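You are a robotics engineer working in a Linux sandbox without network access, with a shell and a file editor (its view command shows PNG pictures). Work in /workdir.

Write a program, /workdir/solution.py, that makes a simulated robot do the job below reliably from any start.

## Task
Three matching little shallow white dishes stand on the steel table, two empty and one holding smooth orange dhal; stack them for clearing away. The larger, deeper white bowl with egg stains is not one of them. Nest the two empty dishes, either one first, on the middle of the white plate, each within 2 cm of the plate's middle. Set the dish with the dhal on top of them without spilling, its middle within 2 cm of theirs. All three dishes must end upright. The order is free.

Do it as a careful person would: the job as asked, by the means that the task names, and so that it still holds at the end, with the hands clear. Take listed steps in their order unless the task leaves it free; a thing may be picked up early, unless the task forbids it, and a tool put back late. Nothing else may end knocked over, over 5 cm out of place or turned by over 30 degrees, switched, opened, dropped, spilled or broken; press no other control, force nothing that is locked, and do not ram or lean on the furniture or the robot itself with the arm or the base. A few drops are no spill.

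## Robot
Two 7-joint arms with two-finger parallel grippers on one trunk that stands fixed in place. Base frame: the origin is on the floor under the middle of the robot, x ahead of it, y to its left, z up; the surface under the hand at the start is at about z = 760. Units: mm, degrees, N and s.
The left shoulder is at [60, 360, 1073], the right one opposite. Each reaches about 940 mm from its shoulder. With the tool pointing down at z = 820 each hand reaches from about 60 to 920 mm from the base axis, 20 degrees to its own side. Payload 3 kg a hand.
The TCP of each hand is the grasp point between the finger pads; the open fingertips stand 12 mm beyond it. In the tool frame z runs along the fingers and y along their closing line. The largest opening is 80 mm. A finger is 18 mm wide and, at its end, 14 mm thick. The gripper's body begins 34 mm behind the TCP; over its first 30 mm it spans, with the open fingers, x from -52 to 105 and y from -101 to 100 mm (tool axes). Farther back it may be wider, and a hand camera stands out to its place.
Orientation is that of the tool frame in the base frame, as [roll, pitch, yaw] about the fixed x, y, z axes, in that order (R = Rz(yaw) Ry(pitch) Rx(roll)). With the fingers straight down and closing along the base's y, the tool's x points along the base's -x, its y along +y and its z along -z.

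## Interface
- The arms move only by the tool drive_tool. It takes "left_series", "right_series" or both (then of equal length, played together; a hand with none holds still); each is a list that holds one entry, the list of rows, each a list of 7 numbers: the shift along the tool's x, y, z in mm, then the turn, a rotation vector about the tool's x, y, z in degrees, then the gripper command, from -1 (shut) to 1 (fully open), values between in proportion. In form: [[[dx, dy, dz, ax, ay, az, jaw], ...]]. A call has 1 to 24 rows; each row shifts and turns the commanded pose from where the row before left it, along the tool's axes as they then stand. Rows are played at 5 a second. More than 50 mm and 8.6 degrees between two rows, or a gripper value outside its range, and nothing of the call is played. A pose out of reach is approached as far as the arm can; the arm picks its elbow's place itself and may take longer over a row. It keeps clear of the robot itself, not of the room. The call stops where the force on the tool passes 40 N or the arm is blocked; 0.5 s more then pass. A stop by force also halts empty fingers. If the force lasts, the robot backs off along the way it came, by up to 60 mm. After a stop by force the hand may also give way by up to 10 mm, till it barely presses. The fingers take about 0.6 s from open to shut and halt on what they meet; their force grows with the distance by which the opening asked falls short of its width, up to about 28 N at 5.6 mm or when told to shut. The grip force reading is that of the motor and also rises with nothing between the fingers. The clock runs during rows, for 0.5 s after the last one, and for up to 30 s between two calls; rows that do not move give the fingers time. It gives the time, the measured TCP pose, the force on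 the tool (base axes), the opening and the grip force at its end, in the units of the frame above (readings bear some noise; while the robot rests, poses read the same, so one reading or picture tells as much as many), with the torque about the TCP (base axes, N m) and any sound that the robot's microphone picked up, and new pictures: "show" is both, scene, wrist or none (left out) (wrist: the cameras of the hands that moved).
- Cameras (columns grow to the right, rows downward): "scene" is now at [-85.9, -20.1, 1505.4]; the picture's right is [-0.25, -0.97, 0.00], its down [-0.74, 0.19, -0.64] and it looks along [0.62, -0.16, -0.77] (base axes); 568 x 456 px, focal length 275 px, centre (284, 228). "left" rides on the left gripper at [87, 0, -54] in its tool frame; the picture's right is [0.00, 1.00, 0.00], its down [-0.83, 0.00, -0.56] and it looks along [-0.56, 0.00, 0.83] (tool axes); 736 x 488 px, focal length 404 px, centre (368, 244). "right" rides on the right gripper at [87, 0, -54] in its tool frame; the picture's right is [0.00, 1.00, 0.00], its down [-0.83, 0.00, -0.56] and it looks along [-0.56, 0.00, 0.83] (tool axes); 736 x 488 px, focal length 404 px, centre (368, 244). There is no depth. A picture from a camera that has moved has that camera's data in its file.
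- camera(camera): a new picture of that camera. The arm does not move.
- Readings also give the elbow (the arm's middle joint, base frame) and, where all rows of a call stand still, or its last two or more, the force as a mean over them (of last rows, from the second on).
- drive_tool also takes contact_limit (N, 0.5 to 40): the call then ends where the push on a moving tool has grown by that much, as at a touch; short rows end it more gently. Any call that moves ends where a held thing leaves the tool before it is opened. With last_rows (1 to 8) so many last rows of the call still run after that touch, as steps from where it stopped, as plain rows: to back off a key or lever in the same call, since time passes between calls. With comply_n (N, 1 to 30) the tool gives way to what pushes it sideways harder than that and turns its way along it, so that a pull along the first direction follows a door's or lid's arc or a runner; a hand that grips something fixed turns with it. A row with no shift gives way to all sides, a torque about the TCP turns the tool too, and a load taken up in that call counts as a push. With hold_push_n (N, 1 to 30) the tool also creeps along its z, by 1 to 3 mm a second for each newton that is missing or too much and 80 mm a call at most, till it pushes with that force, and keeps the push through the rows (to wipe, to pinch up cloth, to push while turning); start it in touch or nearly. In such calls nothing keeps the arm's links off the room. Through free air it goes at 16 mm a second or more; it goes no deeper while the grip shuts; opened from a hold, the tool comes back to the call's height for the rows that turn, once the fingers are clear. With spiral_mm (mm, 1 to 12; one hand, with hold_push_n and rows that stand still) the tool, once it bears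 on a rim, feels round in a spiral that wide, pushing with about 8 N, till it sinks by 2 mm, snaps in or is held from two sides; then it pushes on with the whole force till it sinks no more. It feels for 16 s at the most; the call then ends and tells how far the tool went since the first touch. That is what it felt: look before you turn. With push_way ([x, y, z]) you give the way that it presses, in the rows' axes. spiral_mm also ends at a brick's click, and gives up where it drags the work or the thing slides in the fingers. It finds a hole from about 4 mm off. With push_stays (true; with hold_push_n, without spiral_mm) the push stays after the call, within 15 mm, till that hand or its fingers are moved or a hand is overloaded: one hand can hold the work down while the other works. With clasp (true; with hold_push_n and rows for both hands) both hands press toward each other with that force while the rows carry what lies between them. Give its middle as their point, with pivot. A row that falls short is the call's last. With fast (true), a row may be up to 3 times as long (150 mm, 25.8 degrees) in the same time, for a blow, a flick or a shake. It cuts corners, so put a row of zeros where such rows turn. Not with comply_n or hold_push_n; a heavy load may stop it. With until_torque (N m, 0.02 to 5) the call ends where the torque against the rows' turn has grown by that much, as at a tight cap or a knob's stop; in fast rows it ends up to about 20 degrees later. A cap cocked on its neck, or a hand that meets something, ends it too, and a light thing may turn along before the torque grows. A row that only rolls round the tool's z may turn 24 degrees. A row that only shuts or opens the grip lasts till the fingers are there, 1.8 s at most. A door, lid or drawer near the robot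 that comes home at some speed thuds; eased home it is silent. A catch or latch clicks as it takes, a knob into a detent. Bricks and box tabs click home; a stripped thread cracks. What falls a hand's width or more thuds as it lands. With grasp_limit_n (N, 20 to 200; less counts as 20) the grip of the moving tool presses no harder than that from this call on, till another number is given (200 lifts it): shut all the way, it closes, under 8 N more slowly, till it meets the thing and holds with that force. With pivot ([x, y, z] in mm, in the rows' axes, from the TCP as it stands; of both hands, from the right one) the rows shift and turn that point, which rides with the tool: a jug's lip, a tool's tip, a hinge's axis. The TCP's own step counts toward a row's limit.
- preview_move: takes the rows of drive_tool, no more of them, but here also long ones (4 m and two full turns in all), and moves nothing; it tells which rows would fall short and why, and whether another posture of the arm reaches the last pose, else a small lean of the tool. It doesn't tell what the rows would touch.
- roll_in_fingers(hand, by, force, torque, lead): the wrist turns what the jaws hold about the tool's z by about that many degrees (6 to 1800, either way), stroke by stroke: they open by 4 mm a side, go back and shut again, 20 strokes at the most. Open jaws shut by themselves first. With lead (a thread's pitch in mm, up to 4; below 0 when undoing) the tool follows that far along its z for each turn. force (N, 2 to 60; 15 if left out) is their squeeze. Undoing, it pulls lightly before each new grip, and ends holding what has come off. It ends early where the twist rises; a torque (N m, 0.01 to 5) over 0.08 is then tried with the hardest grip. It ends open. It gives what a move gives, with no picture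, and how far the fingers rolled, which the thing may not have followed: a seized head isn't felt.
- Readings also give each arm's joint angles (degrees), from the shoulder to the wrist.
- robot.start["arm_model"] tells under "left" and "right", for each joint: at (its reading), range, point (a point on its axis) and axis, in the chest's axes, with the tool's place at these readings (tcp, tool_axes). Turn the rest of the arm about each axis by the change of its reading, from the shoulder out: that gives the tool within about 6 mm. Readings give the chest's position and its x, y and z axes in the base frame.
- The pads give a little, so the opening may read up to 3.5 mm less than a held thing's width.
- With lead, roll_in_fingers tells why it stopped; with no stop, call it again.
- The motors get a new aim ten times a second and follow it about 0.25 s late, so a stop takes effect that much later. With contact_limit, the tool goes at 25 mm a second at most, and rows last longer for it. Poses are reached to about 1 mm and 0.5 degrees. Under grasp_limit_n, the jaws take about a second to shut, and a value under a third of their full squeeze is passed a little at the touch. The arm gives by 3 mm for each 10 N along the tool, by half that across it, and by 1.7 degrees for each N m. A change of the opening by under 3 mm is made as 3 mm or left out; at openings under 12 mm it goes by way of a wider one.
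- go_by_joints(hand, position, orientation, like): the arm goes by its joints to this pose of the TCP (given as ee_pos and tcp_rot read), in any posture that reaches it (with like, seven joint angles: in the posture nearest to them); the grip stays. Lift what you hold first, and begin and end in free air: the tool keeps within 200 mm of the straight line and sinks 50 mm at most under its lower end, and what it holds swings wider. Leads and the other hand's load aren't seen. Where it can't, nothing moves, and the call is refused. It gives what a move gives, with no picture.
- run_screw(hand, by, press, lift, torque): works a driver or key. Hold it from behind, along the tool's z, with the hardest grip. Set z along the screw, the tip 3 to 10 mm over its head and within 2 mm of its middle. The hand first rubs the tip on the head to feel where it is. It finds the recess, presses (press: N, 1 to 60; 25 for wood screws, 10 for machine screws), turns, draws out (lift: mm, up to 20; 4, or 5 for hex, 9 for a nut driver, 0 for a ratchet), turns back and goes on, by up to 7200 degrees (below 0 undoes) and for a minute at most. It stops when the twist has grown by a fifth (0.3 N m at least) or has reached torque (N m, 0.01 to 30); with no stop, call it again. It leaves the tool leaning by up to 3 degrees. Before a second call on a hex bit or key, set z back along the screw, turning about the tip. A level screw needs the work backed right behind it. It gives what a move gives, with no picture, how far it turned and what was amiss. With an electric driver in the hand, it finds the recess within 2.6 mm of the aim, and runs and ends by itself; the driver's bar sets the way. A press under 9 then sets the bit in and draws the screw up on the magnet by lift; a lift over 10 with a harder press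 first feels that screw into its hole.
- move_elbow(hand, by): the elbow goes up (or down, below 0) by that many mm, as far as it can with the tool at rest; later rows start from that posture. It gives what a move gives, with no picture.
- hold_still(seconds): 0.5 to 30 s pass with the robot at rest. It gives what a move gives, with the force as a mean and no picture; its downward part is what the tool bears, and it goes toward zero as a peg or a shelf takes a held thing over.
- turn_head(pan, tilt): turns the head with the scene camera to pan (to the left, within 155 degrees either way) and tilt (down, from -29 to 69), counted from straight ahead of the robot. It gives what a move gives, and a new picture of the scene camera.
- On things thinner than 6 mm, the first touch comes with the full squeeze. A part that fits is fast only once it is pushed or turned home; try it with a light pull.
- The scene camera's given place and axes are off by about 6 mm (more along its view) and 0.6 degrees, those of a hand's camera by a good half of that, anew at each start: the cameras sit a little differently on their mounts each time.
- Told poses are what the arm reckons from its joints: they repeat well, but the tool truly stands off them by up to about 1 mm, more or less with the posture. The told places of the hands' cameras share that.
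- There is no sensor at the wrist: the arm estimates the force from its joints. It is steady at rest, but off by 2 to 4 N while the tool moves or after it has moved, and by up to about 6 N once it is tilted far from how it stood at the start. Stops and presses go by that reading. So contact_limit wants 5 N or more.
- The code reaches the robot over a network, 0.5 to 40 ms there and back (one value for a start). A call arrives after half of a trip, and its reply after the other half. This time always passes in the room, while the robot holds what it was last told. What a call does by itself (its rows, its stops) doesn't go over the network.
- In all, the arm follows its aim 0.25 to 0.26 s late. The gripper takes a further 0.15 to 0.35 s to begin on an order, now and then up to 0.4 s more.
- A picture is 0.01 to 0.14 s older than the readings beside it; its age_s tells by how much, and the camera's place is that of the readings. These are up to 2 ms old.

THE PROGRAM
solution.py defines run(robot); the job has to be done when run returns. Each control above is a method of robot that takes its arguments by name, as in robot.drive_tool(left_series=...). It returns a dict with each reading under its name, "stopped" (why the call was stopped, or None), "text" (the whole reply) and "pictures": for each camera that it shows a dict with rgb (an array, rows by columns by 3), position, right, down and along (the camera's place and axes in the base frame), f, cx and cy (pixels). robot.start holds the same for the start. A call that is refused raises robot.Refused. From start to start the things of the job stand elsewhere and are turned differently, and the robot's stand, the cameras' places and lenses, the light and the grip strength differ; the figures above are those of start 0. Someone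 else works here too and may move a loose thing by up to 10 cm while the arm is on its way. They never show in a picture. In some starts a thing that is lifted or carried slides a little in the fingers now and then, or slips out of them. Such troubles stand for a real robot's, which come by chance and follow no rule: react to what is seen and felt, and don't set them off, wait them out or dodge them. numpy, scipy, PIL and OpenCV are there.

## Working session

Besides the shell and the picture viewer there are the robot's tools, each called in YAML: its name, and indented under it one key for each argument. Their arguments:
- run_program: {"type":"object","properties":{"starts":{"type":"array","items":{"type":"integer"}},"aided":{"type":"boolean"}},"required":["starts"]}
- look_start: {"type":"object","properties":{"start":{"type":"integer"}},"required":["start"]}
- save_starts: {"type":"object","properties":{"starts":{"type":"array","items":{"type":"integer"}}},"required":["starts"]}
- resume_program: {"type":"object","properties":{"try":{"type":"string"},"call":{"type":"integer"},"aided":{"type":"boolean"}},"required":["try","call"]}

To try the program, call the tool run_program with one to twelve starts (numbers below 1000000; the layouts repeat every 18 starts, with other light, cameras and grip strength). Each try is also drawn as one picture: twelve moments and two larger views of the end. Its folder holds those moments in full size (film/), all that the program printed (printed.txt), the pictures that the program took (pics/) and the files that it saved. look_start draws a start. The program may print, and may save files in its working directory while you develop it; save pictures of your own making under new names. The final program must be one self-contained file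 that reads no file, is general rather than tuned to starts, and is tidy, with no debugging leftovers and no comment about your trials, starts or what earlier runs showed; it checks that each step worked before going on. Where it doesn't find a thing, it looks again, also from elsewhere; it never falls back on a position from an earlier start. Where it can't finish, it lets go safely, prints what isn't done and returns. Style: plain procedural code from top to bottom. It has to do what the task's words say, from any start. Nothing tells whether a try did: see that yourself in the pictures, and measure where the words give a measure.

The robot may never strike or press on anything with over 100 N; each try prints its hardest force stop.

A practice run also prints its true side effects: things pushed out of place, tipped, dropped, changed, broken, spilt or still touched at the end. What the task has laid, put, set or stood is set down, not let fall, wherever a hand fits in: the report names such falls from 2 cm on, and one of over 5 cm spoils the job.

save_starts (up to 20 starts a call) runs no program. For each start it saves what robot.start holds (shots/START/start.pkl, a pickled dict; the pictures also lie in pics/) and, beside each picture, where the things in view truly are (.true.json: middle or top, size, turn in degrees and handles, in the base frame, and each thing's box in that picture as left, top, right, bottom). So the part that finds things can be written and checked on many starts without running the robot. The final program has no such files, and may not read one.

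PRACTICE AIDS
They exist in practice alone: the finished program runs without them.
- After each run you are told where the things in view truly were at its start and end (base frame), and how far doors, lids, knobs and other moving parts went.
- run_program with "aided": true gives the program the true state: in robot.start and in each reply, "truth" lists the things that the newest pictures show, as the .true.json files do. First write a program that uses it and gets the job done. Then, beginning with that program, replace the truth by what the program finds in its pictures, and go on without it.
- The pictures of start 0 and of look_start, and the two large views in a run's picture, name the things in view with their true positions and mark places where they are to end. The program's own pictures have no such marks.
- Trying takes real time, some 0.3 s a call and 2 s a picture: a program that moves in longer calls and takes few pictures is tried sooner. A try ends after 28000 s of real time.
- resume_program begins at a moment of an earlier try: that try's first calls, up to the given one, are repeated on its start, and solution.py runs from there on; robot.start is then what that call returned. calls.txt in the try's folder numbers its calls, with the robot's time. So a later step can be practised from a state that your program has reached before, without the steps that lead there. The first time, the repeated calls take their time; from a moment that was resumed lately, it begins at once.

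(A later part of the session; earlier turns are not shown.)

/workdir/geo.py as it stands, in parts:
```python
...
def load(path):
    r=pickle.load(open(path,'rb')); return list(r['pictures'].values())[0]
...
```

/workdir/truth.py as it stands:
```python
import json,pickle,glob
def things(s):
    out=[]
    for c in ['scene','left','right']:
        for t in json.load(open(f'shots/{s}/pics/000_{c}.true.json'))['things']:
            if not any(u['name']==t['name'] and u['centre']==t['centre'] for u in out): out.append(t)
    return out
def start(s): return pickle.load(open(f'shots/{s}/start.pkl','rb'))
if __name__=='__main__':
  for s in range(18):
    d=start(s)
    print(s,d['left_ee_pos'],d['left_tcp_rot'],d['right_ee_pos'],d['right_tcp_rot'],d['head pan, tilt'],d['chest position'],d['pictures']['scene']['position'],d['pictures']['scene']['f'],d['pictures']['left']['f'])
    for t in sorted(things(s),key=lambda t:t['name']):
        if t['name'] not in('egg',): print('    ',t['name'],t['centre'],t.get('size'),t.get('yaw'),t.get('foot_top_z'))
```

```bash
cd /workdir; cat > vis.py <<'E'
import cv2
import numpy as np
from scipy.ndimage import map_coordinates
from scipy.spatial.transform import Rotation

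TABLE_Z = 760.0
UP = np.array([0.0, 0.0, 1.0])
DISH = dict(radius=43.3, height=34.5, flare=14.0)
PLATE = dict(radius=83.0, height=18.5, flare=75.0)
LIP = 1.5
PAD_CORNER = np.array([8.75, 10.5, -6.4])
CAMERA_IN_TOOL = np.array([87.0, 0.0, -54.0])


def unit(v):
    return v / np.linalg.norm(v, axis=-1, keepdims=True)


def project(cam, points):
    d = points - cam["position"]
    depth = np.maximum(d @ cam["along"], 1.0)
    return np.stack([cam["cx"] + cam["f"] * (d @ cam["right"]) / depth,
                     cam["cy"] + cam["f"] * (d @ cam["down"]) / depth], axis=-1)


def back_project(cam, pixels, origin, normal):
    rays = cam["along"] + ((pixels[:, :1] - cam["cx"]) * cam["right"]
                           + (pixels[:, 1:] - cam["cy"]) * cam["down"]) / cam["f"]
    reach = ((origin - cam["position"]) @ normal) / np.minimum(rays @ normal, -1e-3)
    return cam["position"] + rays * reach[:, None]


def sample(image, pixels):
    return map_coordinates(image, [pixels[..., 1], pixels[..., 0]], order=1, mode="constant", cval=0)


def spokes(normal, count):
    first = unit(np.cross([0.0, 1.0, 0.0], normal))
    angles = np.arange(count) * 2 * np.pi / count
    return np.outer(np.cos(angles), first) + np.outer(np.sin(angles), np.cross(normal, first))


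def log_brightness(rgb):
    return np.log(rgb.astype(np.float32).mean(axis=2) + 10)


def camera_offset(pic):
    """How far a hand camera sits off its told place (right, down, along), from the wide open fingers."""
    light = cv2.GaussianBlur(log_brightness(pic["rgb"]), (0, 0), 0.8)
    depth, drop, half = 83.4, 38.0, 50.5
    shifts = np.stack(np.meshgrid(np.arange(-55.0, 56), np.arange(-55.0, 56)), axis=-1)
    corners = []
    for side in (-1, 1):
        guess = np.array([pic["cx"], pic["cy"]]) + pic["f"] / depth * np.array([side * half, drop])
        score = 0
        for start, way in (((0, 0), (-34, -56)), ((-4, 0), (-30, 45))):
            across = unit(np.array([abs(way[1]) * side, -way[0] * np.sign(way[1])], float))
            for t in np.linspace(0.15, 0.8, 10):
                at = guess + shifts + (np.array(start) + t * np.array(way)) * [side, 1]
                step = sample(light, np.minimum(at + 2 * across, [1e4, light.shape[0] - 1])) - sample(light, np.minimum(at - 2 * across, [1e4, light.shape[0] - 1]))
                score = score + np.minimum(step, 1.2)
        score = cv2.GaussianBlur(score, (0, 0), 1.2)
        corners.append(guess + shifts.reshape(-1, 2)[score.argmax()])
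    seen = pic["f"] * 2 * half / (corners[1][0] - corners[0][0])
    middle = ((corners[0] + corners[1]) / 2 - [pic["cx"], pic["cy"]]) * seen / pic["f"]
    return np.array([-middle[0], drop - middle[1], depth - seen])


def prepare(pic, offset=np.zeros(3)):
    cam = dict(pic)
    for key in ("position", "right", "down", "along"):
        cam[key] = np.array(pic[key], float)
    cam["position"] = cam["position"] + offset @ np.array([cam["right"], cam["down"], cam["along"]])
    light = cv2.GaussianBlur(log_brightness(pic["rgb"]), (0, 0), 0.9)
    cam["gx"] = cv2.Sobel(light, cv2.CV_32F, 1, 0) / 8
    cam["gy"] = cv2.Sobel(light, cv2.CV_32F, 0, 1) / 8
    cam["free"] = np.zeros(light.shape, np.uint8)
    cam["free"][3:-3, 3:-3] = 1
    return cam


def hide(cam, points):
    outline = cv2.convexHull(np.round(project(cam, points)).astype(np.int32))
    cv2.fillConvexPoly(cam["free"], outline, 0)


def hide_fingers(cam, place, axes, width):
    for side in (-1, 1):
        for rings in (((13, -1, 16), (-8, -1, 17)), ((-6, 8, 19), (-34, 10, 36))):
            box = [(x, side * (width / 2 + y), z) for z, *ys in rings for y in ys for x in (-11, 11)]
            hide(cam, place + np.array(box) @ axes.T)


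def outline(cam, kind, centre, normal, count=96):
    """Pixels of the rim's sharp edge, and the direction in the picture that leads off the rim there."""
    out = spokes(normal, count)
    ring = centre + kind["radius"] * out
    flare = np.radians(kind["flare"])
    wall = -np.cos(flare) * normal - np.sin(flare) * out
    off = unit(np.cross(np.cross(normal, out), ring - cam["position"]))
    off *= np.where(np.sum(off * wall, axis=1) < 0, 1, -1)[:, None]
    pixels = project(cam, ring + LIP * off)
    along = unit(project(cam, ring + LIP * off + np.cross(normal, out)) - pixels + 1e-9)
    across = along[:, ::-1] * [1, -1]
    across *= np.sign(np.sum(across * (pixels - project(cam, ring)), axis=1))[:, None]
    scale = cam["f"] / np.maximum((ring - cam["position"]) @ cam["along"], 1.0)
    return pixels, across, scale


def edge_strength(cam, pixels, across):
    gx, gy = sample(cam["gx"], pixels), sample(cam["gy"], pixels)
    fall = -(gx * across[..., 0] + gy * across[..., 1])
    skew = np.abs(gx * across[..., 1] - gy * across[..., 0])
    return np.maximum(np.maximum(fall, -0.6 * fall) - skew, 0)


def nearest_edges(cam, pixels, across, window):
    steps = np.linspace(-1, 1, 41)
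    offsets = window[:, None] * steps
    at = pixels[:, None] + offsets[..., None] * across[:, None]
    strength = edge_strength(cam, at, across[:, None]) * sample(cam["free"], at)
    best = (np.sqrt(strength) * (1 - 0.5 * steps ** 2)).argmax(axis=1)
    rows = np.arange(len(pixels))
    return offsets[rows, best], strength[rows, best] * (np.abs(steps[best]) < 1)


def tipped(normal, tilt):
    first = unit(np.cross([0.0, 1.0, 0.0], normal))
    return unit(normal + tilt[0] * first + tilt[1] * np.cross(normal, first))


def fit_rim(cams, kind, centre, normal=UP, loose=(30, 0.3, 0.1), windows=(5, 3, 2, 1.5, 1, 1)):
    """Fits the rim to the pictures. loose: how far it may go sideways, in height (mm) and in tilt (degrees)."""
    sigma = np.array([loose[0], loose[0], loose[1], np.radians(loose[2]), np.radians(loose[2])])
    state = np.zeros(5)
    for window in windows:
        rows, misses = [np.diag(1 / sigma)], [-state / sigma]
        for cam in cams:
            pixels, across, scale = outline(cam, kind, centre + state[:3], tipped(normal, state[3:]))
            miss, strength = nearest_edges(cam, pixels, across, np.maximum(window * scale, 1.5))
            slopes = []
            for step in np.diag([0.05, 0.05, 0.05, 0.001, 0.001]):
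                moved = outline(cam, kind, centre + (state + step)[:3], tipped(normal, (state + step)[3:]))[0]
                slopes.append(np.sum((moved - pixels) * across, axis=1) / step.sum())
            slopes = np.array(slopes).T
            steady = np.abs(slopes[:, :3]).max(axis=1) < 3 * scale
            spread = np.maximum(0.4 * window * scale, 0.7)
            weight = steady * np.minimum(strength / 0.02, 1) / (1 + (miss / spread) ** 2)
            weight = np.sqrt(weight) / np.maximum(1.0 * scale, 1.5)
            rows.append(slopes * weight[:, None])
            misses.append(miss * weight)
        state += np.linalg.lstsq(np.vstack(rows), np.concatenate(misses), rcond=None)[0]
    rim = dict(centre=centre + state[:3], normal=tipped(normal, state[3:]))
    seen = hits = 0
    for cam in cams:
        pixels, across, scale = outline(cam, kind, rim["centre"], rim["normal"])
        visible = sample(cam["free"], pixels) > 0
        miss, strength = nearest_edges(cam, pixels, across, np.maximum(1.5 * scale, 2.5))
        close = np.abs(miss) < np.maximum(0.7 * scale, 1.0)
        hits += np.sum(visible * close * np.clip(strength / 0.012, 0, 1))
        seen += visible.sum()
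    rim["seen"] = seen / len(pixels) / len(cams)
    rim["match"] = hits / max(seen, 1)
    return rim


def edge_points(cam):
    if "edges" not in cam:
        gx, gy = (np.clip(cam[key] * 4000, -30000, 30000).astype(np.int16) for key in ("gx", "gy"))
        rows, cols = np.nonzero(cv2.Canny(gx, gy, 40, 80, L2gradient=True) * cam["free"])
        way = unit(np.c_[-cam["gy"][rows, cols], cam["gx"][rows, cols]])
        cam["edges"] = np.c_[cols, rows].astype(float), way
    return cam["edges"]


def vote(cam, kind, origin, span, count, normal=UP):
    """Likely middles of rims in the plane through origin, within span of it."""
    pixels, way = edge_points(cam)
    points = back_project(cam, pixels, origin, normal)
    steps = back_project(cam, pixels + way, origin, normal) - points
    length = np.minimum(np.linalg.norm(steps, axis=1), 5)
    inward = unit(np.cross(steps, normal) + 1e-9) * (kind["radius"] + LIP)
    axes = spokes(normal, 4)[:2]
    cell, cells = 2.0, int(span)
    votes = np.vstack([points + inward - origin, points - inward - origin]) @ axes.T
    grid = np.histogram2d(*votes.T, bins=cells, range=[[-span, span]] * 2, weights=np.tile(length, 2))[0]
    blur = kind["radius"] / 30
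    grid = cv2.GaussianBlur(grid, (0, 0), blur) - cv2.GaussianBlur(grid, (0, 0), 4 * blur)
    peaks = np.argwhere((grid == cv2.dilate(grid, np.ones((7, 7)))) & (grid > 0))
    peaks = sorted(peaks, key=lambda p: -grid[tuple(p)])[:count]
    return [origin + ((p + 0.5) * cell - span) @ axes for p in peaks]


def colours(cam, centre, normal, radii):
    pixels = project(cam, np.vstack([centre + r * spokes(normal, 40) for r in radii]))
    pixels = np.round(pixels[sample(cam["free"], pixels) > 0]).astype(int)
    return cam["rgb"][pixels[:, 1], pixels[:, 0]].astype(float) + 1


def describe(cam, kind, rim):
    inside = colours(cam, rim["centre"], rim["normal"], np.linspace(0.2, 0.9, 8) * kind["radius"])
    around = colours(cam, rim["centre"], UP, kind["radius"] + np.array([25, 40, 55, 70]))
    if len(inside) < 30 or len(around) < 10:
        return None
    red, green, blue = inside.T
    orange = (blue < 0.5 * red) & (green > 0.5 * red) & (green < 1.0 * red)
    pale = inside.min(axis=1) > 0.7 * inside.max(axis=1)
    bright = inside.mean(axis=1)[pale] if pale.sum() > 5 else np.ones(1)
    lo, mid, hi = np.percentile(bright, [10, 50, 90])
    return dict(orange=orange.mean(), pale=pale.mean(), level=mid / np.median(around.mean(axis=1)), even=lo / hi, abs=mid)
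E
cat > t1.py <<'E'
from vis import *
import truth,time,pickle,sys
from multiprocessing import Pool
def one(s):
    d=truth.start(s); T=truth.things(s); out=[]
    for h in('left','right','scene'):
        pic=d['pictures'][h]
        cam=prepare(pic,camera_offset(pic) if h!='scene' else np.zeros(3))
        if h!='scene': hide_fingers(cam,np.array(d[h+'_ee_pos']),Rotation.from_euler('xyz',d[h+'_tcp_rot'],degrees=True).as_matrix(),80)
        for name,kind in(('dhal dish',DISH),('used plate',PLATE)):
            tr=[np.array([*t['centre'][:2],760+kind['height']]) for t in T if t['name']==name]
            found=set()
            for k,c in enumerate(vote(cam,kind,np.array([600,100,760+kind['height']]),900,14)):
                r=fit_rim([cam],kind,c); e=min([r['centre']-t for t in tr],key=np.linalg.norm)
                ok=np.linalg.norm(e)<(12 if h!='scene' else 30)
                if ok: found.add(tuple((r['centre']-e).round()))
                out.append(dict(s=s,h=h,name=name,k=k,ok=ok,e=e,dist=np.linalg.norm(r['centre']-cam['position']),desc=describe(cam,kind,r),**r))
            for t in tr:
                v=(sample(cam['free'],outline(cam,kind,t,UP)[0])>0).mean()
                if v>0.5 and tuple(t.round()) not in found: out.append(dict(s=s,h=h,name=name,miss=v,centre=t))
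    return out
if __name__=='__main__':
    t=time.time(); o=sum(Pool(2).map(one,range(54)),[]); print(time.time()-t); pickle.dump(o,open('t1.pkl','wb'))
E
cat > t1b.py <<'E'
import pickle,numpy as np
np.set_printoptions(precision=2,suppress=True,linewidth=150)
o=pickle.load(open('t1.pkl','rb'))
for grp in(('left','right'),('scene',)):
  for name in('dhal dish','used plate'):
    a=[r for r in o if r['h'] in grp and r['name']==name]
    print('==',grp,name,'missed',[(r['s'],r['h'][0],round(r['miss'],2)) for r in a if 'miss' in r][:25])
    a=[r for r in a if 'miss' not in r and r['seen']>0.5 and r['desc']]
    g=[r for r in a if r['ok']]; E=np.array([r['e'] for r in g])
    print(len(g),'err mean',E.mean(0),'sd',E.std(0),'max',abs(E).max(0),'rank',np.percentile([r['k'] for r in g],[50,90,100]))
    print('match',np.percentile([r['match'] for r in g],[0,2,10,50]))
    for k in('orange','pale','level','even','abs'): print(k,np.percentile([r['desc'][k] for r in g],[0,2,10,50,70,90,100]))
    for r in sorted([r for r in a if not r['ok']],key=lambda r:-r['match'])[:7]: print('  F',r['s'],r['h'],r['centre'].round(),round(r['match'],2),round(r['seen'],2),np.array(list(r['desc'].values())))
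E
OMP_NUM_THREADS=1 python3 t1.py && python3 t1b.py
```

```text
49.60462141036987
== ('left', 'right') dhal dish missed [(27, 'r', np.float64(1.0))]
150 err mean [ 0.17 -0.35  0.05] sd [2.31 2.26 0.06] max [ 9.48 10.85  0.23] rank [0. 1. 6.]
match [0.33 0.75 0.82 0.98]
orange [0.   0.   0.   0.   0.   0.76 0.81]
pale [0.17 0.18 0.22 1.   1.   1.   1.  ]
level [0.93 1.03 1.07 1.18 1.23 1.47 1.56]
even [0.52 0.61 0.68 0.76 0.79 0.84 0.9 ]
abs [112.33 122.93 135.33 152.83 161.43 174.33 199.67]
  F 27 right [898. 117. 795.] 0.96 1.0 [  0.     1.     1.48   0.86 175.67]
  F 34 right [1053.  -26.  795.] 0.91 0.56 [  0.     0.22   1.41   0.77 180.17]
  F 20 right [937.  64. 794.] 0.9 0.62 [  0.     0.81   1.36   0.58 208.5 ]
  F 8 left [850. 644. 795.] 0.9 0.6 [  0.     0.21   2.15   0.75 192.83]
  F 39 left [690. -26. 794.] 0.88 0.67 [  0.01   0.82   1.43   0.78 151.33]
  F 17 right [ 966. -398.  795.] 0.86 0.52 [ 0.    1.    0.58  0.53 49.5 ]
  F 31 right [1004. -127.  794.] 0.85 0.65 [  0.     0.94   1.49   0.75 155.5 ]
== ('left', 'right') used plate missed []
80 err mean [0.9  0.02 0.14] sd [1.91 2.29 0.11] max [5.57 7.01 0.43] rank [0. 0. 0.]
match [0.45 0.52 0.64 0.93]
orange [0.   0.   0.   0.   0.01 0.01 0.02]
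pale [0.87 0.88 0.91 0.94 0.95 0.98 1.  ]
level [1.29 1.32 1.39 1.52 1.6  1.74 1.89]
even [0.68 0.69 0.71 0.76 0.78 0.82 0.88]
abs [139.67 148.72 163.45 184.67 191.33 200.   227.67]
  F 27 right [1174. -442.  778.] 0.81 0.55 [0.   0.   0.01 1.   1.  ]
  F 41 right [1114. -389.  778.] 0.8 0.57 [0.   0.   0.02 1.   1.  ]
  F 11 right [1117. -434.  778.] 0.79 0.64 [0.   0.   0.01 1.   1.  ]
  F 18 right [1116. -391.  778.] 0.77 0.51 [0.   0.   0.01 1.   1.  ]
  F 6 right [1107. -438.  779.] 0.75 0.61 [0.   0.   0.01 1.   1.  ]
  F 24 left [ 737. -129.  779.] 0.75 0.59 [  0.     0.89   1.66   0.7  190.33]
  F 34 right [1159. -335.  779.] 0.75 0.57 [0.   0.   0.01 1.   1.  ]
== ('scene',) dhal dish missed [(0, 's', np.float64(1.0)), (4, 's', np.float64(1.0)), (8, 's', np.float64(1.0)), (34, 's', np.float64(1.0)), (42, 's', np.float64(1.0)), (44, 's', np.float64(1.0)), (47, 's', np.float64(1.0)), (51, 's', np.float64(1.0)), (51, 's', np.float64(1.0))]
199 err mean [1.63 1.23 0.  ] sd [12.26  8.46  0.  ] max [28.84 23.16  0.01] rank [ 2.  8. 13.]
match [0.36 0.53 0.6  0.84]
orange [0.   0.   0.   0.   0.56 0.63 0.72]
pale [0.21 0.23 0.3  1.   1.   1.   1.  ]
level [0.82 0.85 0.96 1.13 1.21 1.3  1.38]
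even [0.39 0.46 0.54 0.74 0.78 0.81 0.85]
abs [ 89.5  104.69 125.   154.   163.07 177.73 209.  ]
  F 2 scene [ 742. -281.  795.] 0.99 1.0 [ 0.    0.74  0.59  0.36 70.33]
  F 14 scene [ 855. -293.  795.] 0.99 1.0 [ 0.03  0.74  0.64  0.3  54.  ]
  F 44 scene [934. 426. 795.] 0.98 1.0 [ 0.    0.87  0.75  0.28 57.67]
  F 50 scene [ 877. -310.  795.] 0.97 1.0 [ 0.    0.94  0.64  0.29 54.33]
  F 6 scene [-159.   -3.  794.] 0.96 0.51 [ 0.    1.    0.84  0.3  57.83]
  F 16 scene [-170.    9.  794.] 0.96 0.51 [ 0.    0.98  0.75  0.24 45.33]
  F 31 scene [ 903. -412.  795.] 0.96 1.0 [ 0.    0.98  0.69  0.31 65.67]
== ('scene',) used plate missed []
78 err mean [-2.1  -0.93  0.  ] sd [14.77  8.27  0.01] max [29.08 19.55  0.02] rank [ 0.   4.3 13. ]
match [0.46 0.49 0.56 1.  ]
orange [0. 0. 0. 0. 0. 0. 0.]
pale [0.86 0.89 0.92 0.97 0.99 1.   1.  ]
level [1.04 1.08 1.13 1.28 1.35 1.41 1.64]
even [0.5  0.5  0.54 0.71 0.72 0.75 0.78]
abs [135.67 145.75 159.57 177.67 190.23 210.72 232.  ]
  F 47 scene [781. -93. 779.] 1.0 1.0 [  0.     1.     1.4    0.73 197.83]
  F 32 scene [1131. -485.  779.] 0.76 1.0 [ 0.01  0.61  0.67  0.12 54.67]
  F 9 scene [136. 472. 779.] 0.73 0.61 [  0.     1.     2.51   0.87 235.33]
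  F 28 scene [876. 823. 778.] 0.73 1.0 [  0.26   0.32   1.77   0.13 186.67]
  F 49 scene [628. 557. 779.] 0.73 1.0 [0.8  0.01 0.01 1.   1.  ]
  F 23 scene [695. 565. 778.] 0.72 1.0 [ 0.67  0.1   1.05  0.49 75.33]
  F 12 scene [979. 998. 779.] 0.71 0.89 [  0.19   0.35   1.81   0.25 112.67]
```

```bash
cd /workdir; cat > t2.py <<'E'
from vis import *
import truth,time,pickle,sys,glob
from PIL import Image
np.set_printoptions(precision=1,suppress=True,linewidth=150)
def draw(cam,kind,r,im,col):
    for p in outline(cam,kind,r['centre'],r['normal'])[0]:
        if abs(p).max()<3000: cv2.circle(im,tuple(np.round(p).astype(int)),1,col,-1)
for s in (1,2,9):
    d=truth.start(s); off={h:camera_offset(d['pictures'][h]) for h in('left','right')}; print(s,off)
    for f in sorted(glob.glob(f'runs/007_start{s}/*.pkl'))[:30]:
        r=pickle.load(open(f,'rb')); h=r['hand']; nm=f.split('/')[-1][:-4]
        if nm[4:] in('high','open','down'): continue
        cam=prepare(r['pictures'][h],off[h]); hide_fingers(cam,*r['pose'],r['width'])
        t=min([t for t in r['truth'] if t['name']=='dhal dish'],key=lambda t:np.linalg.norm(np.array(t['centre'])-r['pose'][0]))
        c=np.array(t['centre'])+[0,0,16.5]
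        t0=time.time()
        a=fit_rim([cam],DISH,c+[2,-2,0]); b=fit_rim([cam],DISH,c+[1,1,1],loose=(30,15,15))
        print(nm,h[0],t['tilt'],a['centre']-c,round(a['match'],2),round(a['seen'],2),'free',b['centre']-c,np.degrees(b['normal'][:2]),round(b['match'],2))
E
python3 t2.py
```

```text
1 {'left': array([-0.6,  3.6,  1.3]), 'right': array([-0.2, -1.6,  0.3])}
002_hover r 0 [-0.7  0.1  0.5] 0.83 0.99 free [-1.6  0.3  1.8] [-0.3  0.5] 1.0
004_shut r 1 [2.  2.1 0.3] 0.53 0.65 free [-1.5  0.9  2. ] [-0.9 -0.7] 0.98
005_up r 1 [1.9 2.4 0.3] 0.52 0.66 free [-1.9  1.2  2.3] [-0.8 -0.5] 1.0
006_over r 1 [2.1 0.7 0.3] 0.63 0.65 free [-1.   1.1  1.4] [-0.9  0.2] 1.0
007_set r 1 [ 2.6 -0.3  0.2] 0.49 0.66 free [ 0.2 -0.1  1.5] [-1.3  0.3] 0.97
009_done r 0 [-0.5  1.4  0.1] 0.94 1.0 free [-1.6  1.8  1.5] [ 0.6 -1.5] 0.96
012_hover l 0 [ 0.8 -0.6  0.5] 0.84 1.0 free [-0.1 -1.2  1.8] [-0.4 -0.5] 1.0
014_shut l 1 [ 2.7 -0.4  0.2] 0.84 0.66 free [-1.1 -1.   1.5] [-0.9  0.7] 1.0
015_up l 1 [ 0.9 -0.7  0.1] 0.89 0.68 free [-1.8 -1.1  1.2] [-0.4  0.7] 1.0
016_over l 0 [ 1.5 -0.2  0.1] 0.88 0.69 free [-1.1  0.1  1.2] [-0.2  0.5] 1.0
017_set l 0 [ 2.6 -0.7  0.2] 0.85 0.68 free [-0.4 -0.2  1.3] [-0.6  0.4] 0.98
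019_done l 0 [-1.4 -0.5  0.2] 0.99 1.0 free [-1.5 -0.6  0.2] [-0.6 -0.2] 0.99
022_hover r 0 [-0.6 -0.4  0.5] 0.97 1.0 free [-1.1  0.1  1.1] [-0.5  0.8] 1.0
024_shut r 1 [3.4 0.3 0.3] 0.58 0.67 free [-0.6  0.2  1.9] [-0.8 -0.3] 1.0
025_up r 3 [ 1.1 -2.   0.2] 0.6 0.88 free [-0.8  2.2  2.8] [-1.2  4.2] 0.89
026_lost r 0 [-0.9 -0.6  0.3] 0.83 0.9 free [-1.  -0.3  0.9] [-0.5  1.3] 0.96
028_hover r 0 [ 0.3 -0.2  0.5] 0.82 1.0 free [-0.9  0.4  1.9] [-0.   0.7] 0.97
030_shut r 0 [2.3 0.  0.2] 0.56 0.69 free [-0.5  0.2  1.9] [-0.7  0.1] 0.96
2 {'left': array([-0.3, -1.8, -2.3]), 'right': array([1.3, 1. , 3.7])}
002_hover r 0 [-0.6  1.4  0.2] 0.88 1.0 free [-1.6  0.9  2.1] [-0.2  0.4] 0.94
004_shut r 0 [1.6 3.  0.2] 0.66 0.64 free [0.3 1.7 1. ] [-0.7 -0.9] 0.92
005_up r 0 [1.9 3.9 0.2] 0.54 0.64 free [-1.5  1.4  2.3] [-0.3 -0.5] 1.0
006_over r 1 [2.2 1.9 0.2] 0.47 0.64 free [-1.1  1.3  1.6] [-1.4 -0.1] 0.98
007_set r 0 [3.3 1.1 0.2] 0.52 0.67 free [-0.7  0.7  2.3] [-0.5 -0.2] 1.0
009_done r 0 [0.2 0.5 0.1] 0.93 1.0 free [-1.   0.6  1.7] [ 0.9 -1.4] 0.97
012_hover l 0 [ 0.2 -0.2  0.4] 0.83 1.0 free [-1.  -0.8  1.5] [-0.8 -0.1] 0.95
014_shut l 0 [ 1.2 -0.6  0.3] 0.69 0.68 free [-1.1 -1.1  1.4] [-0.7 -0.2] 1.0
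015_up l 0 [ 1.6 -0.2  0.2] 0.63 0.67 free [-1.3 -0.9  1.6] [-0.8 -0. ] 0.97
016_over l 1 [ 1.  -0.9  0.2] 0.47 0.67 free [-1.5 -0.6  1.2] [-1.2 -0.1] 0.98
017_set l 0 [ 1.4 -0.5  0.2] 0.69 0.68 free [-1.5 -0.   1.4] [-0.9  0.4] 0.97
019_done l 0 [-0.5 -0.4  0.4] 0.99 1.0 free [-1.  -0.5  0.9] [-1.   0.1] 0.98
022_hover r 0 [-0.1  0.1  0.6] 0.77 1.0 free [-1.   0.7  2.1] [-0.8 -0.2] 1.0
024_shut r 1 [3.1 0.7 0.2] 0.68 0.69 free [1.5 0.6 1.3] [-2.   0.2] 0.97
025_up r 0 [3.6 0.7 0.2] 0.62 0.69 free [-0.2  1.   2.5] [-1.1 -0.3] 1.0
026_over r 1 [2.3 1.7 0.2] 0.48 0.69 free [-1.   1.3  1.8] [-1.  -0.5] 0.99
027_set r 4 [ 2.4 -0.6  0.2] 0.5 0.68 free [1.3 0.1 1.1] [-3.7 -3.5] 0.97
029_done r 4 [0.8 0.6 0.1] 0.72 1.0 free [-1.8  0.1  2.1] [-2.1 -4.3] 0.99
9 {'left': array([-1.4,  0.9, -1.6]), 'right': array([ 1.2,  3.2, -4.5])}
002_hover r 0 [-2.2 -1.1 -0. ] 1.0 0.91 free [-2.1 -0.9 -0. ] [0.2 0.5] 1.0
004_shut r 1 [-0.3 -0.5  0. ] 0.86 0.66 free [-1.  -0.5  0.4] [ 0.1 -0.8] 0.95
005_up r 1 [-1.4 -0.3  0.2] 0.98 0.65 free [-2.7 -0.5  0.9] [ 0.2 -0.5] 0.98
006_over r 1 [-1.4  1.   0.1] 1.0 0.65 free [-2.2  1.1  0.5] [-0.2 -0.7] 1.0
007_set r 1 [-1.   1.1 -0.1] 0.98 0.66 free [-1.3  1.1 -0.2] [-0.3 -0.9] 0.98
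009_done r 0 [-1.9  0.3 -0.1] 0.84 1.0 free [-2.1  0.6 -0.1] [ 1.1 -1.8] 0.99
012_hover l 0 [-0.7  0.3  0.3] 0.98 1.0 free [-1.2  0.2  0.6] [-1.2 -0. ] 0.97
014_shut l 0 [-0.1  1.   0.3] 0.89 0.65 free [ 1.5  1.9 -1.2] [-2.  -0.3] 1.0
015_up l 0 [0.1 0.5 0.3] 1.0 0.66 free [-0.6  0.5  0.5] [-0.9  0.2] 1.0
016_over l 0 [-0.6 -0.1  0.2] 0.9 0.66 free [-0.3  0.2 -0.2] [-1.1  0.3] 0.94
017_set l 0 [-0.5 -0.1  0.3] 0.7 0.66 free [-0.5  0.4 -0.1] [-1.5  0.5] 0.95
019_done l 0 [-0.8  0.5  0.4] 0.99 1.0 free [-1.3  0.4  0.9] [-1.3  0.3] 0.99
022_hover r 0 [-0.7  1.1  0.1] 1.0 0.98 free [-1.1  1.9  1.4] [ 0.9 -0.7] 1.0
024_shut r 1 [ 1.1 -0.2 -0.1] 0.98 0.67 free [ 0.9 -0.2 -0.1] [-0.4 -0.5] 1.0
025_up r 1 [ 0.7 -0.1 -0.2] 1.0 0.66 free [ 0.8 -0.2 -0.5] [-0.4 -0.7] 1.0
026_over r 1 [ 1.   0.6 -0.1] 0.95 0.67 free [-0.9  0.7  0.6] [-0.2 -1.4] 0.98
027_set r 0 [-1.2  0.3 -0. ] 1.0 0.66 free [-1.7  0.4  0.2] [ 0.2 -0.4] 1.0
029_done r 0 [-1.9  0.6 -0.1] 0.97 1.0 free [-1.8  0.7  0. ] [0.6 0.2] 0.98
```

```bash
cd /workdir; cat > main.py <<'E'
"""Stacks the three little dishes on the plate, the one with the dhal on top.

The dishes are wider than the jaws, so each is pinched by its wall. Rims are found as circles of known size
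in the pictures of the hand cameras. Every round looks at the plate, moves one dish and looks again.
Lengths are in mm, angles in degrees, places in the base frame. A rim is a dict with its centre and normal.
"""
import cv2
import numpy as np
from scipy.ndimage import map_coordinates
from scipy.spatial.transform import Rotation

UP = np.array([0.0, 0.0, 1.0])
TABLE_Z = 760.0

# Rims: radius and height of the middle of the lip, and how far the wall under it leans from upright.
DISH = dict(radius=43.6, height=35.0, flare=14.0)
PLATE = dict(radius=83.0, height=18.5, flare=75.0)
LIP = 1.5
PLATE_FLOOR = 6.0
NEST_STEP = 20.0

SIDE = {"left": 1, "right": -1}
OTHER = {"left": "right", "right": "left"}
FINGERS_DOWN = np.diag([-1.0, 1.0, -1.0])
CAMERA_IN_TOOL = np.array([87.0, 0.0, -54.0])
CAMERA_LEAN = 34.0
FINGERTIP = 12.0
LONGEST_ARM = 712.0
TRAVEL_Z = 940.0

GRIP_DEPTH = 15.0
OPEN, READY, LET_GO, SHUT = 80.0, 22.0, 15.0, 0.0
LOW_CARRY, HIGH_CARRY, PASS_OVER = 16.0, 44.0, 9.0
BESIDE_PLATE, BESIDE_PILE = 145.0, 102.0
ROUNDS = 14


class Setback(Exception):
    """A step did not work; the round ends and the next one looks afresh."""


# ---------------------------------------------------------------- geometry

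def unit(v):
    return v / np.linalg.norm(v, axis=-1, keepdims=True)


def apart(a, b):
    return np.linalg.norm((np.asarray(a) - b)[..., :2], axis=-1)


def at_height(point, z):
    return np.array([point[0], point[1], z])


def heading(angle):
    return np.array([np.cos(np.radians(angle)), np.sin(np.radians(angle)), 0.0])


def bearing(way):
    return np.degrees(np.arctan2(way[1], way[0]))


def turn(vector):
    return Rotation.from_rotvec(vector, degrees=True).as_matrix()


def turn_vector(matrix):
    return Rotation.from_matrix(matrix).as_rotvec(degrees=True)


def tilt_of(normal):
    return np.degrees(np.arccos(np.clip(normal[2], -1, 1)))


def levelling(normal):
    """The smallest rotation that sets this normal upright."""
    return turn(unit(np.cross(normal, UP) + 1e-12) * tilt_of(normal))


def spokes(normal, count):
    first = unit(np.cross([0.0, 1.0, 0.0], normal))
    angles = np.arange(count) * 2 * np.pi / count
    return np.outer(np.cos(angles), first) + np.outer(np.sin(angles), np.cross(normal, first))


def tipped(normal, tilt):
    return unit(normal + tilt @ spokes(normal, 4)[:2])


def shell(kind, rim, margin=0.0):
    """Points on the outside of a dish or plate: its rim, its belly and its foot."""
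    out = spokes(rim["normal"], 32)
    rings = ((0, 0), (3, 18), (19, 35)) if kind is DISH else ((0, 0), (30, 18))
    return np.vstack([rim["centre"] + (kind["radius"] + LIP + margin - narrower) * out
                      - (lower + (margin if lower else -margin - LIP)) * rim["normal"] for narrower, lower in rings])


def seat_height(level):
    """Height of the rim of the first, second or third dish on the plate."""
    return TABLE_Z + PLATE_FLOOR + DISH["height"] + NEST_STEP * (level - 1)


# ---------------------------------------------------------------- pictures

def project(cam, points):
    d = points - cam["position"]
    depth = np.maximum(d @ cam["along"], 1.0)
    return np.stack([cam["cx"] + cam["f"] * (d @ cam["right"]) / depth,
                     cam["cy"] + cam["f"] * (d @ cam["down"]) / depth], axis=-1)


def back_project(cam, pixels, origin, normal):
    rays = cam["along"] + ((pixels[:, :1] - cam["cx"]) * cam["right"]
                           + (pixels[:, 1:] - cam["cy"]) * cam["down"]) / cam["f"]
    length = ((origin - cam["position"]) @ normal) / np.minimum(rays @ normal, -1e-3)
    return cam["position"] + rays * length[:, None]


def sample(image, pixels, mode="constant"):
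    return map_coordinates(image, [pixels[..., 1], pixels[..., 0]], order=1, mode=mode)


def brightness(pic):
    return cv2.GaussianBlur(np.log(pic["rgb"].astype(np.float32).mean(axis=2) + 10), (0, 0), 0.9)


def camera_offset(pic):
    """How far a hand camera sits off its told place (right, down, along).

    With the jaws wide open, the corner where each black pad meets its grey carrier has a known place.
    """
    aside, below, ahead = 50.5, 38.0, 83.4
    light = brightness(pic)
    middle = np.array([pic["cx"], pic["cy"]])
    shifts = np.stack(np.meshgrid(np.arange(-55.0, 56), np.arange(-55.0, 56)), axis=-1)
    corners = []
    for side in (-1, 1):
        guess = middle + pic["f"] / ahead * np.array([side * aside, below])
        score = 0
        for start, way in (((0, 0), (-34, -56)), ((-4, 0), (-30, 45))):
            across = 2 * unit(np.array([abs(way[1]) * side, -way[0] * np.sign(way[1])], float))
            for t in np.linspace(0.15, 0.8, 10):
                at = guess + shifts + (np.array(start) + t * np.array(way)) * [side, 1]
                step = sample(light, at + across, "nearest") - sample(light, at - across, "nearest")
                score = score + np.minimum(step, 1.2)
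        corners.append(guess + shifts.reshape(-1, 2)[cv2.GaussianBlur(score, (0, 0), 1.2).argmax()])
    depth = pic["f"] * 2 * aside / (corners[1][0] - corners[0][0])
    between = ((corners[0] + corners[1]) / 2 - middle) * depth / pic["f"]
    return np.array([-between[0], below - between[1], ahead - depth])


def hide(cam, points):
    """Leaves what lies behind these points out of all further reading of the picture."""
    if np.min((points - cam["position"]) @ cam["along"]) > 5:
        cv2.fillConvexPoly(cam["free"], cv2.convexHull(np.round(project(cam, points)).astype(np.int32)), 0)


def prepare(pic, offset, place, axes, width):
    """A hand camera's picture with its corrected place, its gradients and the fingers masked."""
    cam = dict(pic, **{key: np.array(pic[key], float) for key in ("position", "right", "down", "along")})
    cam["position"] += offset @ np.array([cam["right"], cam["down"], cam["along"]])
    light = brightness(pic)
    cam["gx"] = cv2.Sobel(light, cv2.CV_32F, 1, 0) / 8
    cam["gy"] = cv2.Sobel(light, cv2.CV_32F, 0, 1) / 8
    cam["free"] = np.pad(np.ones(np.array(light.shape) - 6, np.uint8), 3)
    for side in (-1, 1):
        for part in (((13, -1, 16), (-8, -1, 17)), ((-6, 8, 19), (-34, 10, 36))):
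            box = [(x, side * (width / 2 + y), z) for z, *ys in part for y in ys for x in (-11, 11)]
            hide(cam, place + np.array(box) @ axes.T)
    return cam


def edge_points(cam, least):
    """The pixels on edges of at least this steepness, and the edges' directions."""
    gx, gy = (np.clip(cam[key] / least * 100, -30000, 30000).astype(np.int16) for key in ("gx", "gy"))
    rows, cols = np.nonzero(cv2.Canny(gx, gy, 100, 200, L2gradient=True) * cam["free"])
    return np.c_[cols, rows].astype(float), unit(np.c_[-cam["gy"][rows, cols], cam["gx"][rows, cols]])


# ---------------------------------------------------------------- finding rims

def outline(cam, kind, centre, normal):
    """Pixels of a rim's sharp edge, the directions that lead off the lip there, and the pixels per mm."""
    out = spokes(normal, 96)
    ring = centre + kind["radius"] * out
    tangent = np.cross(normal, out)
    flare = np.radians(kind["flare"])
    wall = -np.cos(flare) * normal - np.sin(flare) * out
    off = unit(np.cross(tangent, ring - cam["position"]))
    off *= np.where(np.sum(off * wall, axis=1) < 0, 1, -1)[:, None]
    pixels = project(cam, ring + LIP * off)
    across = unit(project(cam, ring + LIP * off + tangent) - pixels + 1e-9)[:, ::-1] * [1, -1]
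    across *= np.sign(np.sum(across * (pixels - project(cam, ring)), axis=1))[:, None]
    return pixels, across, cam["f"] / np.maximum((ring - cam["position"]) @ cam["along"], 1.0)


def nearest_edges(cam, pixels, across, window):
    """For each pixel, how far across the best edge within the window lies, and its steepness."""
    steps = np.linspace(-1, 1, 41)
    offsets = window[:, None] * steps
    at = pixels[:, None] + offsets[..., None] * across[:, None]
    gx, gy = sample(cam["gx"], at), sample(cam["gy"], at)
    fall = -(gx * across[:, :1] + gy * across[:, 1:])
    skew = np.abs(gx * across[:, 1:] - gy * across[:, :1])
    strength = np.maximum(np.maximum(fall, -0.6 * fall) - skew, 0) * sample(cam["free"], at)
    best = (np.sqrt(strength) * (1 - 0.5 * steps ** 2)).argmax(axis=1)
    rows = np.arange(len(pixels))
    return offsets[rows, best], strength[rows, best] * (np.abs(steps[best]) < 1)


def rate_rim(cams, kind, centre, normal, within=0.8):
    """The rim, with the part of it that is in view (seen) and the part of that which lies on edges (match)."""
    seen = hits = 0
    for cam in cams:
        pixels, across, scale = outline(cam, kind, centre, normal)
        visible = sample(cam["free"], pixels) > 0
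        miss, strength = nearest_edges(cam, pixels, across, np.maximum(2 * within * scale, 2.5))
        close = np.abs(miss) < np.maximum(within * scale, 1.0)
        hits += np.mean(visible * close * np.clip(strength / 0.012, 0, 1))
        seen += visible.mean()
    return dict(centre=centre, normal=normal, seen=seen / len(cams), match=hits / max(seen, 0.05))


def fit_rim(cams, kind, centre, normal=UP, height_play=3.0, tilt_play=2.0):
    """Draws a rim onto the edges of the pictures; the plays tell how unsure its height and tilt are."""
    play = np.array([30, 30, height_play, np.radians(tilt_play), np.radians(tilt_play)])
    change = np.zeros(5)

    def drawn(cam, by):
        return outline(cam, kind, centre + by[:3], tipped(normal, by[3:]))

    for window in (5, 3, 2, 1.5, 1, 1):
        rows, misses = [np.diag(1 / play)], [-change / play]
        for cam in cams:
            pixels, across, scale = drawn(cam, change)
            miss, strength = nearest_edges(cam, pixels, across, np.maximum(window * scale, 1.5))
            slopes = np.array([np.sum((drawn(cam, change + step)[0] - pixels) * across, axis=1) / step.sum()
                               for step in np.diag([0.05, 0.05, 0.05, 0.001, 0.001])]).T
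            steady = np.abs(slopes[:, :3]).max(axis=1) < 3 * scale
            trust = steady * np.minimum(strength / 0.02, 1) / (1 + (miss / np.maximum(0.4 * window * scale, 0.7)) ** 2)
            weight = np.sqrt(trust) / np.maximum(scale, 1.5)
            rows.append(slopes * weight[:, None])
            misses.append(miss * weight)
        change = change + np.linalg.lstsq(np.vstack(rows), np.concatenate(misses), rcond=None)[0]
    return rate_rim(cams, kind, centre + change[:3], tipped(normal, change[3:]), 0.8 if kind is DISH else 1.3)


def vote(cam, edges, kind, origin, normal, span, count):
    """Likely middles of rims in a plane, within span of its origin, as (strength, centre, normal)."""
    pixels, way = edges
    points = back_project(cam, pixels, origin, normal)
    steps = back_project(cam, pixels + way, origin, normal) - points
    length = np.minimum(np.linalg.norm(steps, axis=1), 5)
    inward = unit(np.cross(steps, normal) + 1e-9) * (kind["radius"] + LIP)
    axes = spokes(normal, 4)[:2]
    cells = np.floor(((np.vstack([points + inward, points - inward]) - origin) @ axes.T + span) / 2).astype(int)
    inside = np.all((cells >= 0) & (cells < span), axis=1)
    grid = np.bincount(cells[inside] @ [span, 1], np.tile(length, 2)[inside], span * span)
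    grid = grid.reshape(span, span).astype(np.float32)
    blur = kind["radius"] / 30
    grid = cv2.GaussianBlur(grid, (0, 0), blur) - cv2.GaussianBlur(grid, (0, 0), 4 * blur)
    peaks = np.argwhere((grid == cv2.dilate(grid, np.ones((7, 7)))) & (grid > 0))
    peaks = peaks[np.argsort(-grid[tuple(peaks.T)])[:count]]
    return [(grid[tuple(peak)], origin + (2 * peak + 1 - span) @ axes, normal) for peak in peaks]


def colours(cam, centre, normal, radii):
    pixels = project(cam, np.vstack([centre + radius * spokes(normal, 40) for radius in radii]))
    pixels = np.round(pixels[sample(cam["free"], pixels) > 0]).astype(int)
    return cam["rgb"][pixels[:, 1], pixels[:, 0]].astype(float) + 1


def is_china(cam, kind, rim):
    """Whether the inside of the rim is evenly white but for dhal; notes in the rim whether there is dhal."""
    radii = np.linspace(0.2 if kind is DISH else 0.65, 0.9, 8) * kind["radius"]
    inside = colours(cam, rim["centre"], rim["normal"], radii)
    around = colours(cam, rim["centre"], UP, kind["radius"] + np.array([30, 55, 80, 105]))
    if len(inside) < 30 or len(around) < 10:
        return False
    red, green, blue = inside.T
    orange = (blue < 0.55 * red) & (green > 0.5 * red) & (green < red)
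    pale = inside.min(axis=1) > 0.65 * inside.max(axis=1)
    rim["dhal"] = bool(orange.mean() > 0.15)
    if pale.mean() < 0.1 or np.mean(pale | orange) < 0.8:
        return False
    dark, usual, light = np.percentile(inside[pale].mean(axis=1), [10, 50, 90])
    return dark > 0.45 * light and usual > 0.85 * np.percentile(around.mean(axis=1), 30)


def distinct(cam, rims):
    """Of rims that lie over each other in the picture, keeps the best."""
    kept = []
    for rim in sorted(rims, key=lambda rim: -rim["match"]):
        rays = unit(np.array([other["centre"] for other in kept + [rim]]) - cam["position"])
        if np.all(np.linalg.norm(rays[:-1] - rays[-1], axis=1) * np.linalg.norm(rim["centre"] - cam["position"]) > 35):
            kept.append(rim)
    return kept


def standing_rims(cams, kind, around, span, least=0.7, in_view=0.5):
    """Level rims of this kind at the height of around and within span of it, the best first."""
    guesses = vote(cams[0], edge_points(cams[0], 0.01), kind, around, UP, span, 3 + span // 80)
    rims = [fit_rim(cams, kind, centre) for _, centre, _ in guesses]
    return distinct(cams[0], [rim for rim in rims if rim["match"] > least and rim["seen"] > in_view
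                              and abs(rim["centre"][2] - around[2]) < 9 and tilt_of(rim["normal"]) < 8])


def dishes_near(cams, around):
    """The dishes that two pictures show near a place, however high or askew they stand."""
    lowest, highest = TABLE_Z + DISH["height"] - 7, seat_height(3) + 18
    edges = edge_points(cams[0], 0.01)
    normals = [UP] + [turn(tilt * heading(way)) @ UP for tilt in (13, 26) for way in range(0, 360, 45)]
    guesses = []
    for normal in normals:
        spare = 2 * tilt_of(normal)
        for z in np.arange(lowest + 7 - spare, highest + spare, 13):
            guesses += [guess for guess in vote(cams[0], edges, DISH, at_height(around, z), normal, 150, 4)
                        if lowest - 5 < guess[1][2] < highest + 5]
    tried, rims = [], []
    for _, centre, normal in sorted(guesses, key=lambda guess: -guess[0]):
        if len(tried) == 24:
            break
        if sum(np.linalg.norm(centre - other) < 30 for other in tried) >= 4:
            continue
        tried.append(centre)
        rim = fit_rim(cams[:1], DISH, centre, normal, 15, 15)
        if rim["match"] > 0.6:
            rim = fit_rim(cams, DISH, rim["centre"], rim["normal"], 15, 15)
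            if rim["match"] > 0.75 and rim["seen"] > 0.5 and lowest < rim["centre"][2] < highest:
                rims.append(rim)
    return [rim for rim in distinct(cams[0], rims) if is_china(cams[0], DISH, rim)]


# ---------------------------------------------------------------- moving the arms

def pose(bot, hand):
    rotation = Rotation.from_euler("xyz", bot["now"][hand + "_tcp_rot"], degrees=True)
    return np.array(bot["now"][hand + "_ee_pos"], float), rotation.as_matrix()


def shoulder(hand):
    return np.array([60.0, 360.0 * SIDE[hand], 1073.0])


def stretch(hand, place, axes):
    """The least distance from shoulder to wrist with the tool in this pose."""
    way = place - 207 * axes[:, 2] - shoulder(hand)
    along = way @ axes[:, 2]
    return np.hypot(along, np.linalg.norm(way - along * axes[:, 2]) - 88)


def wrist_turn(hand, place, axes):
    """The tool's yaw, and how far that leaves the last joint from the middle of its range."""
    middle = bearing(place - shoulder(hand)) - 45 * SIDE[hand]
    off = (bearing(-axes[:, 0]) - middle + 180) % 360 - 180
    return middle + off, off


def path(hand, start, goal, step, pivot=np.zeros(3), most_turn=7.0):
    """Poses from start to goal; the pivot (tool frame) goes straight and the wrist turns within its range."""
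    yaws = [wrist_turn(hand, *end)[0] for end in (start, goal)]
    leans = [turn_vector(turn(-yaw * UP) @ axes @ FINGERS_DOWN) for yaw, (_, axes) in zip(yaws, (start, goal))]
    points = [place + axes @ pivot for place, axes in (start, goal)]
    angle = np.hypot(yaws[1] - yaws[0], np.linalg.norm(leans[1] - leans[0]))
    length = np.linalg.norm(points[1] - points[0]) + np.radians(angle) * np.linalg.norm(pivot)
    count = int(np.ceil(max(length / step, angle / most_turn, 1)))
    poses = []
    for t in np.arange(1, count + 1) / count:
        axes = turn(((1 - t) * yaws[0] + t * yaws[1]) * UP) @ turn((1 - t) * leans[0] + t * leans[1]) @ FINGERS_DOWN
        poses.append(((1 - t) * points[0] + t * points[1] - axes @ pivot, axes))
    return poses


def rows_through(bot, hand, poses):
    rows = []
    for (place, axes), (next_place, next_axes) in zip([pose(bot, hand)] + poses, poses):
        row = [*axes.T @ (next_place - place), *turn_vector(axes.T @ next_axes), bot["opening"][hand] / 40 - 1]
        rows.append([float(value) for value in row])
    return rows


def play(bot, hand, poses, **options):
    """Drives the tool through the poses; tells whether it got to the last one unhindered."""
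    for first in range(0, len(poses), 24):
        rows = rows_through(bot, hand, poses[first:first + 24])
        bot["now"] = bot["robot"].drive_tool(**{hand + "_series": [rows]}, **options)
        place, axes = pose(bot, hand)
        goal_place, goal_axes = poses[first + len(rows) - 1]
        if (bot["now"]["stopped"] or np.linalg.norm(place - goal_place) > 6
                or np.linalg.norm(turn_vector(axes.T @ goal_axes)) > 4):
            return False
    return True


def move(bot, hand, goal, step=35.0, pivot=np.zeros(3), **options):
    return play(bot, hand, path(hand, pose(bot, hand), goal, step, pivot), **options)


def set_jaws(bot, hand, opening):
    bot["opening"][hand] = opening
    bot["now"] = bot["robot"].drive_tool(**{hand + "_series": [[[0, 0, 0, 0, 0, 0, opening / 40 - 1]] * 3]})


def rise(bot, hand):
    place, axes = pose(bot, hand)
    if place[2] < TRAVEL_Z - 10:
        move(bot, hand, (at_height(place, TRAVEL_Z), axes), 25)


def travel(bot, hand, goal, opening=OPEN):
    """Takes the empty hand to a pose well above the table."""
    rise(bot, hand)
    bot["opening"][hand] = opening
    if move(bot, hand, goal):
        return True
    try:
        angles = Rotation.from_matrix(goal[1]).as_euler("xyz", degrees=True)
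        bot["now"] = bot["robot"].go_by_joints(hand=hand, position=goal[0].tolist(), orientation=angles.tolist(),
                                               like=bot["robot"].start[hand + "_joint angles"])
    except bot["robot"].Refused:
        return False
    return np.linalg.norm(pose(bot, hand)[0] - goal[0]) < 6


def aim(eye, target):
    """The pose of the tool whose camera looks from eye at target."""
    lean = np.degrees(np.arctan2(apart(target, eye), eye[2] - target[2])) - CAMERA_LEAN
    axes = turn(bearing(target - eye) * UP) @ turn([0, -lean, 0]) @ FINGERS_DOWN
    return eye - axes @ CAMERA_IN_TOOL, axes


def park(bot, hand):
    """Draws the hand back to its own side, from where it watches the plate."""
    eye = shoulder(hand) + [230, 150 * SIDE[hand], 20]
    target = bot["plate"]["centre"] if bot["plate"] else at_height(eye + [300, 0, 0], TABLE_Z)
    goal = aim(eye, target + unit(at_height(target - eye, 0)) * min(0, 650 - apart(target, eye)))
    if np.linalg.norm(pose(bot, hand)[0] - goal[0]) > 25:
        travel(bot, hand, goal)


# ---------------------------------------------------------------- looking

def look(bot, hand):
    pic = bot["robot"].camera(camera=hand)["pictures"][hand]
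    return prepare(pic, bot["offset"][hand], *pose(bot, hand), bot["now"][hand + "_width"])


def nearer_hand(point):
    return min(SIDE, key=lambda hand: apart(point, shoulder(hand)))


def remember(bot, kind, rims):
    for rim in rims:
        bot["sightings"] = [old for old in bot["sightings"]
                            if old["kind"] is not kind or apart(old["centre"], rim["centre"]) > 45]
        bot["sightings"].append(dict(rim, kind=kind))


def note_sightings(bot, cam):
    """Remembers what may be a dish or the plate in a wide view."""
    for kind, least in ((PLATE, 0.55), (DISH, 0.72)):
        around = at_height(cam["position"] + 400 * cam["along"], TABLE_Z + kind["height"])
        remember(bot, kind, [rim for rim in standing_rims([cam], kind, around, 600, least)
                             if apart(rim["centre"], shoulder(nearer_hand(rim["centre"]))) < 980
                             and is_china(cam, kind, rim)])


def look_widely(bot, hand, distance, angle):
    way = heading(angle * SIDE[hand])
    eye = at_height(shoulder(hand) + max(distance - 240, 200) * way, 1120)
    park(bot, OTHER[hand])
    travel(bot, hand, aim(eye, at_height(shoulder(hand) + distance * way, TABLE_Z)))
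    note_sightings(bot, look(bot, hand))


def look_closely(bot, point, sweep=0.0):
    """Looks at a place from two sides; gives the plates and dishes there and the edges of everything else."""
    hand = nearer_hand(point)
    park(bot, OTHER[hand])
    distance = apart(point, shoulder(hand))
    back = -max(125, distance - 660) * unit(at_height(point - shoulder(hand), 0))
    cams = []
    for angle in (sweep - 17, sweep + 17):
        travel(bot, hand, aim(at_height(point + turn(angle * UP) @ back, 1040), at_height(point, TABLE_Z + 25)))
        cams.append(look(bot, hand))
    dishes = dishes_near(cams, point)
    for cam in cams:
        for dish in dishes:
            hide(cam, shell(DISH, dish, 3))
    plates = [rim for rim in standing_rims(cams, PLATE, at_height(point, TABLE_Z + PLATE["height"]), 260, 0.6, 0.4)
              if is_china(cams[0], PLATE, rim)]
    bot["sightings"] = [old for old in bot["sightings"] if apart(old["centre"], point) > 70]
    remember(bot, DISH, dishes)
    remember(bot, PLATE, plates)
    clutter = []
    for cam in cams:
        for plate in plates + [bot["plate"]] * bool(bot["plate"]):
            hide(cam, shell(PLATE, plate, 7))
        clutter.append(back_project(cam, edge_points(cam, 0.035)[0], TABLE_Z * UP, UP))
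    clutter = np.vstack(clutter)
    clutter = np.unique(np.round(clutter[apart(clutter, point) < 350] / 5) * 5, axis=0)
    return dict(point=point, plates=plates, dishes=dishes, clutter=clutter)


def search(bot, kind, wanted, rank):
    """Checks sightings from close by, and gathers more from other places, until a wanted thing is confirmed."""
    views = [(hand, distance, angle)
             for distance, angle in ((600, -22), (780, -18), (400, -20), (600, 20), (760, 40), (400, 35), (620, 70))
             for hand in SIDE]
    checked = []
    while True:
        fresh = [old for old in bot["sightings"] if old["kind"] is kind and wanted(old)
                 and sum(apart(old["centre"], point) < 40 for point in checked) < 2]
        if fresh:
            point = min(fresh, key=rank)["centre"]
            again = any(apart(point, other) < 40 for other in checked)
            checked.append(point)
            view = look_closely(bot, point, 30.0 * again)
            found = [rim for rim in view["plates" if kind is PLATE else "dishes"]
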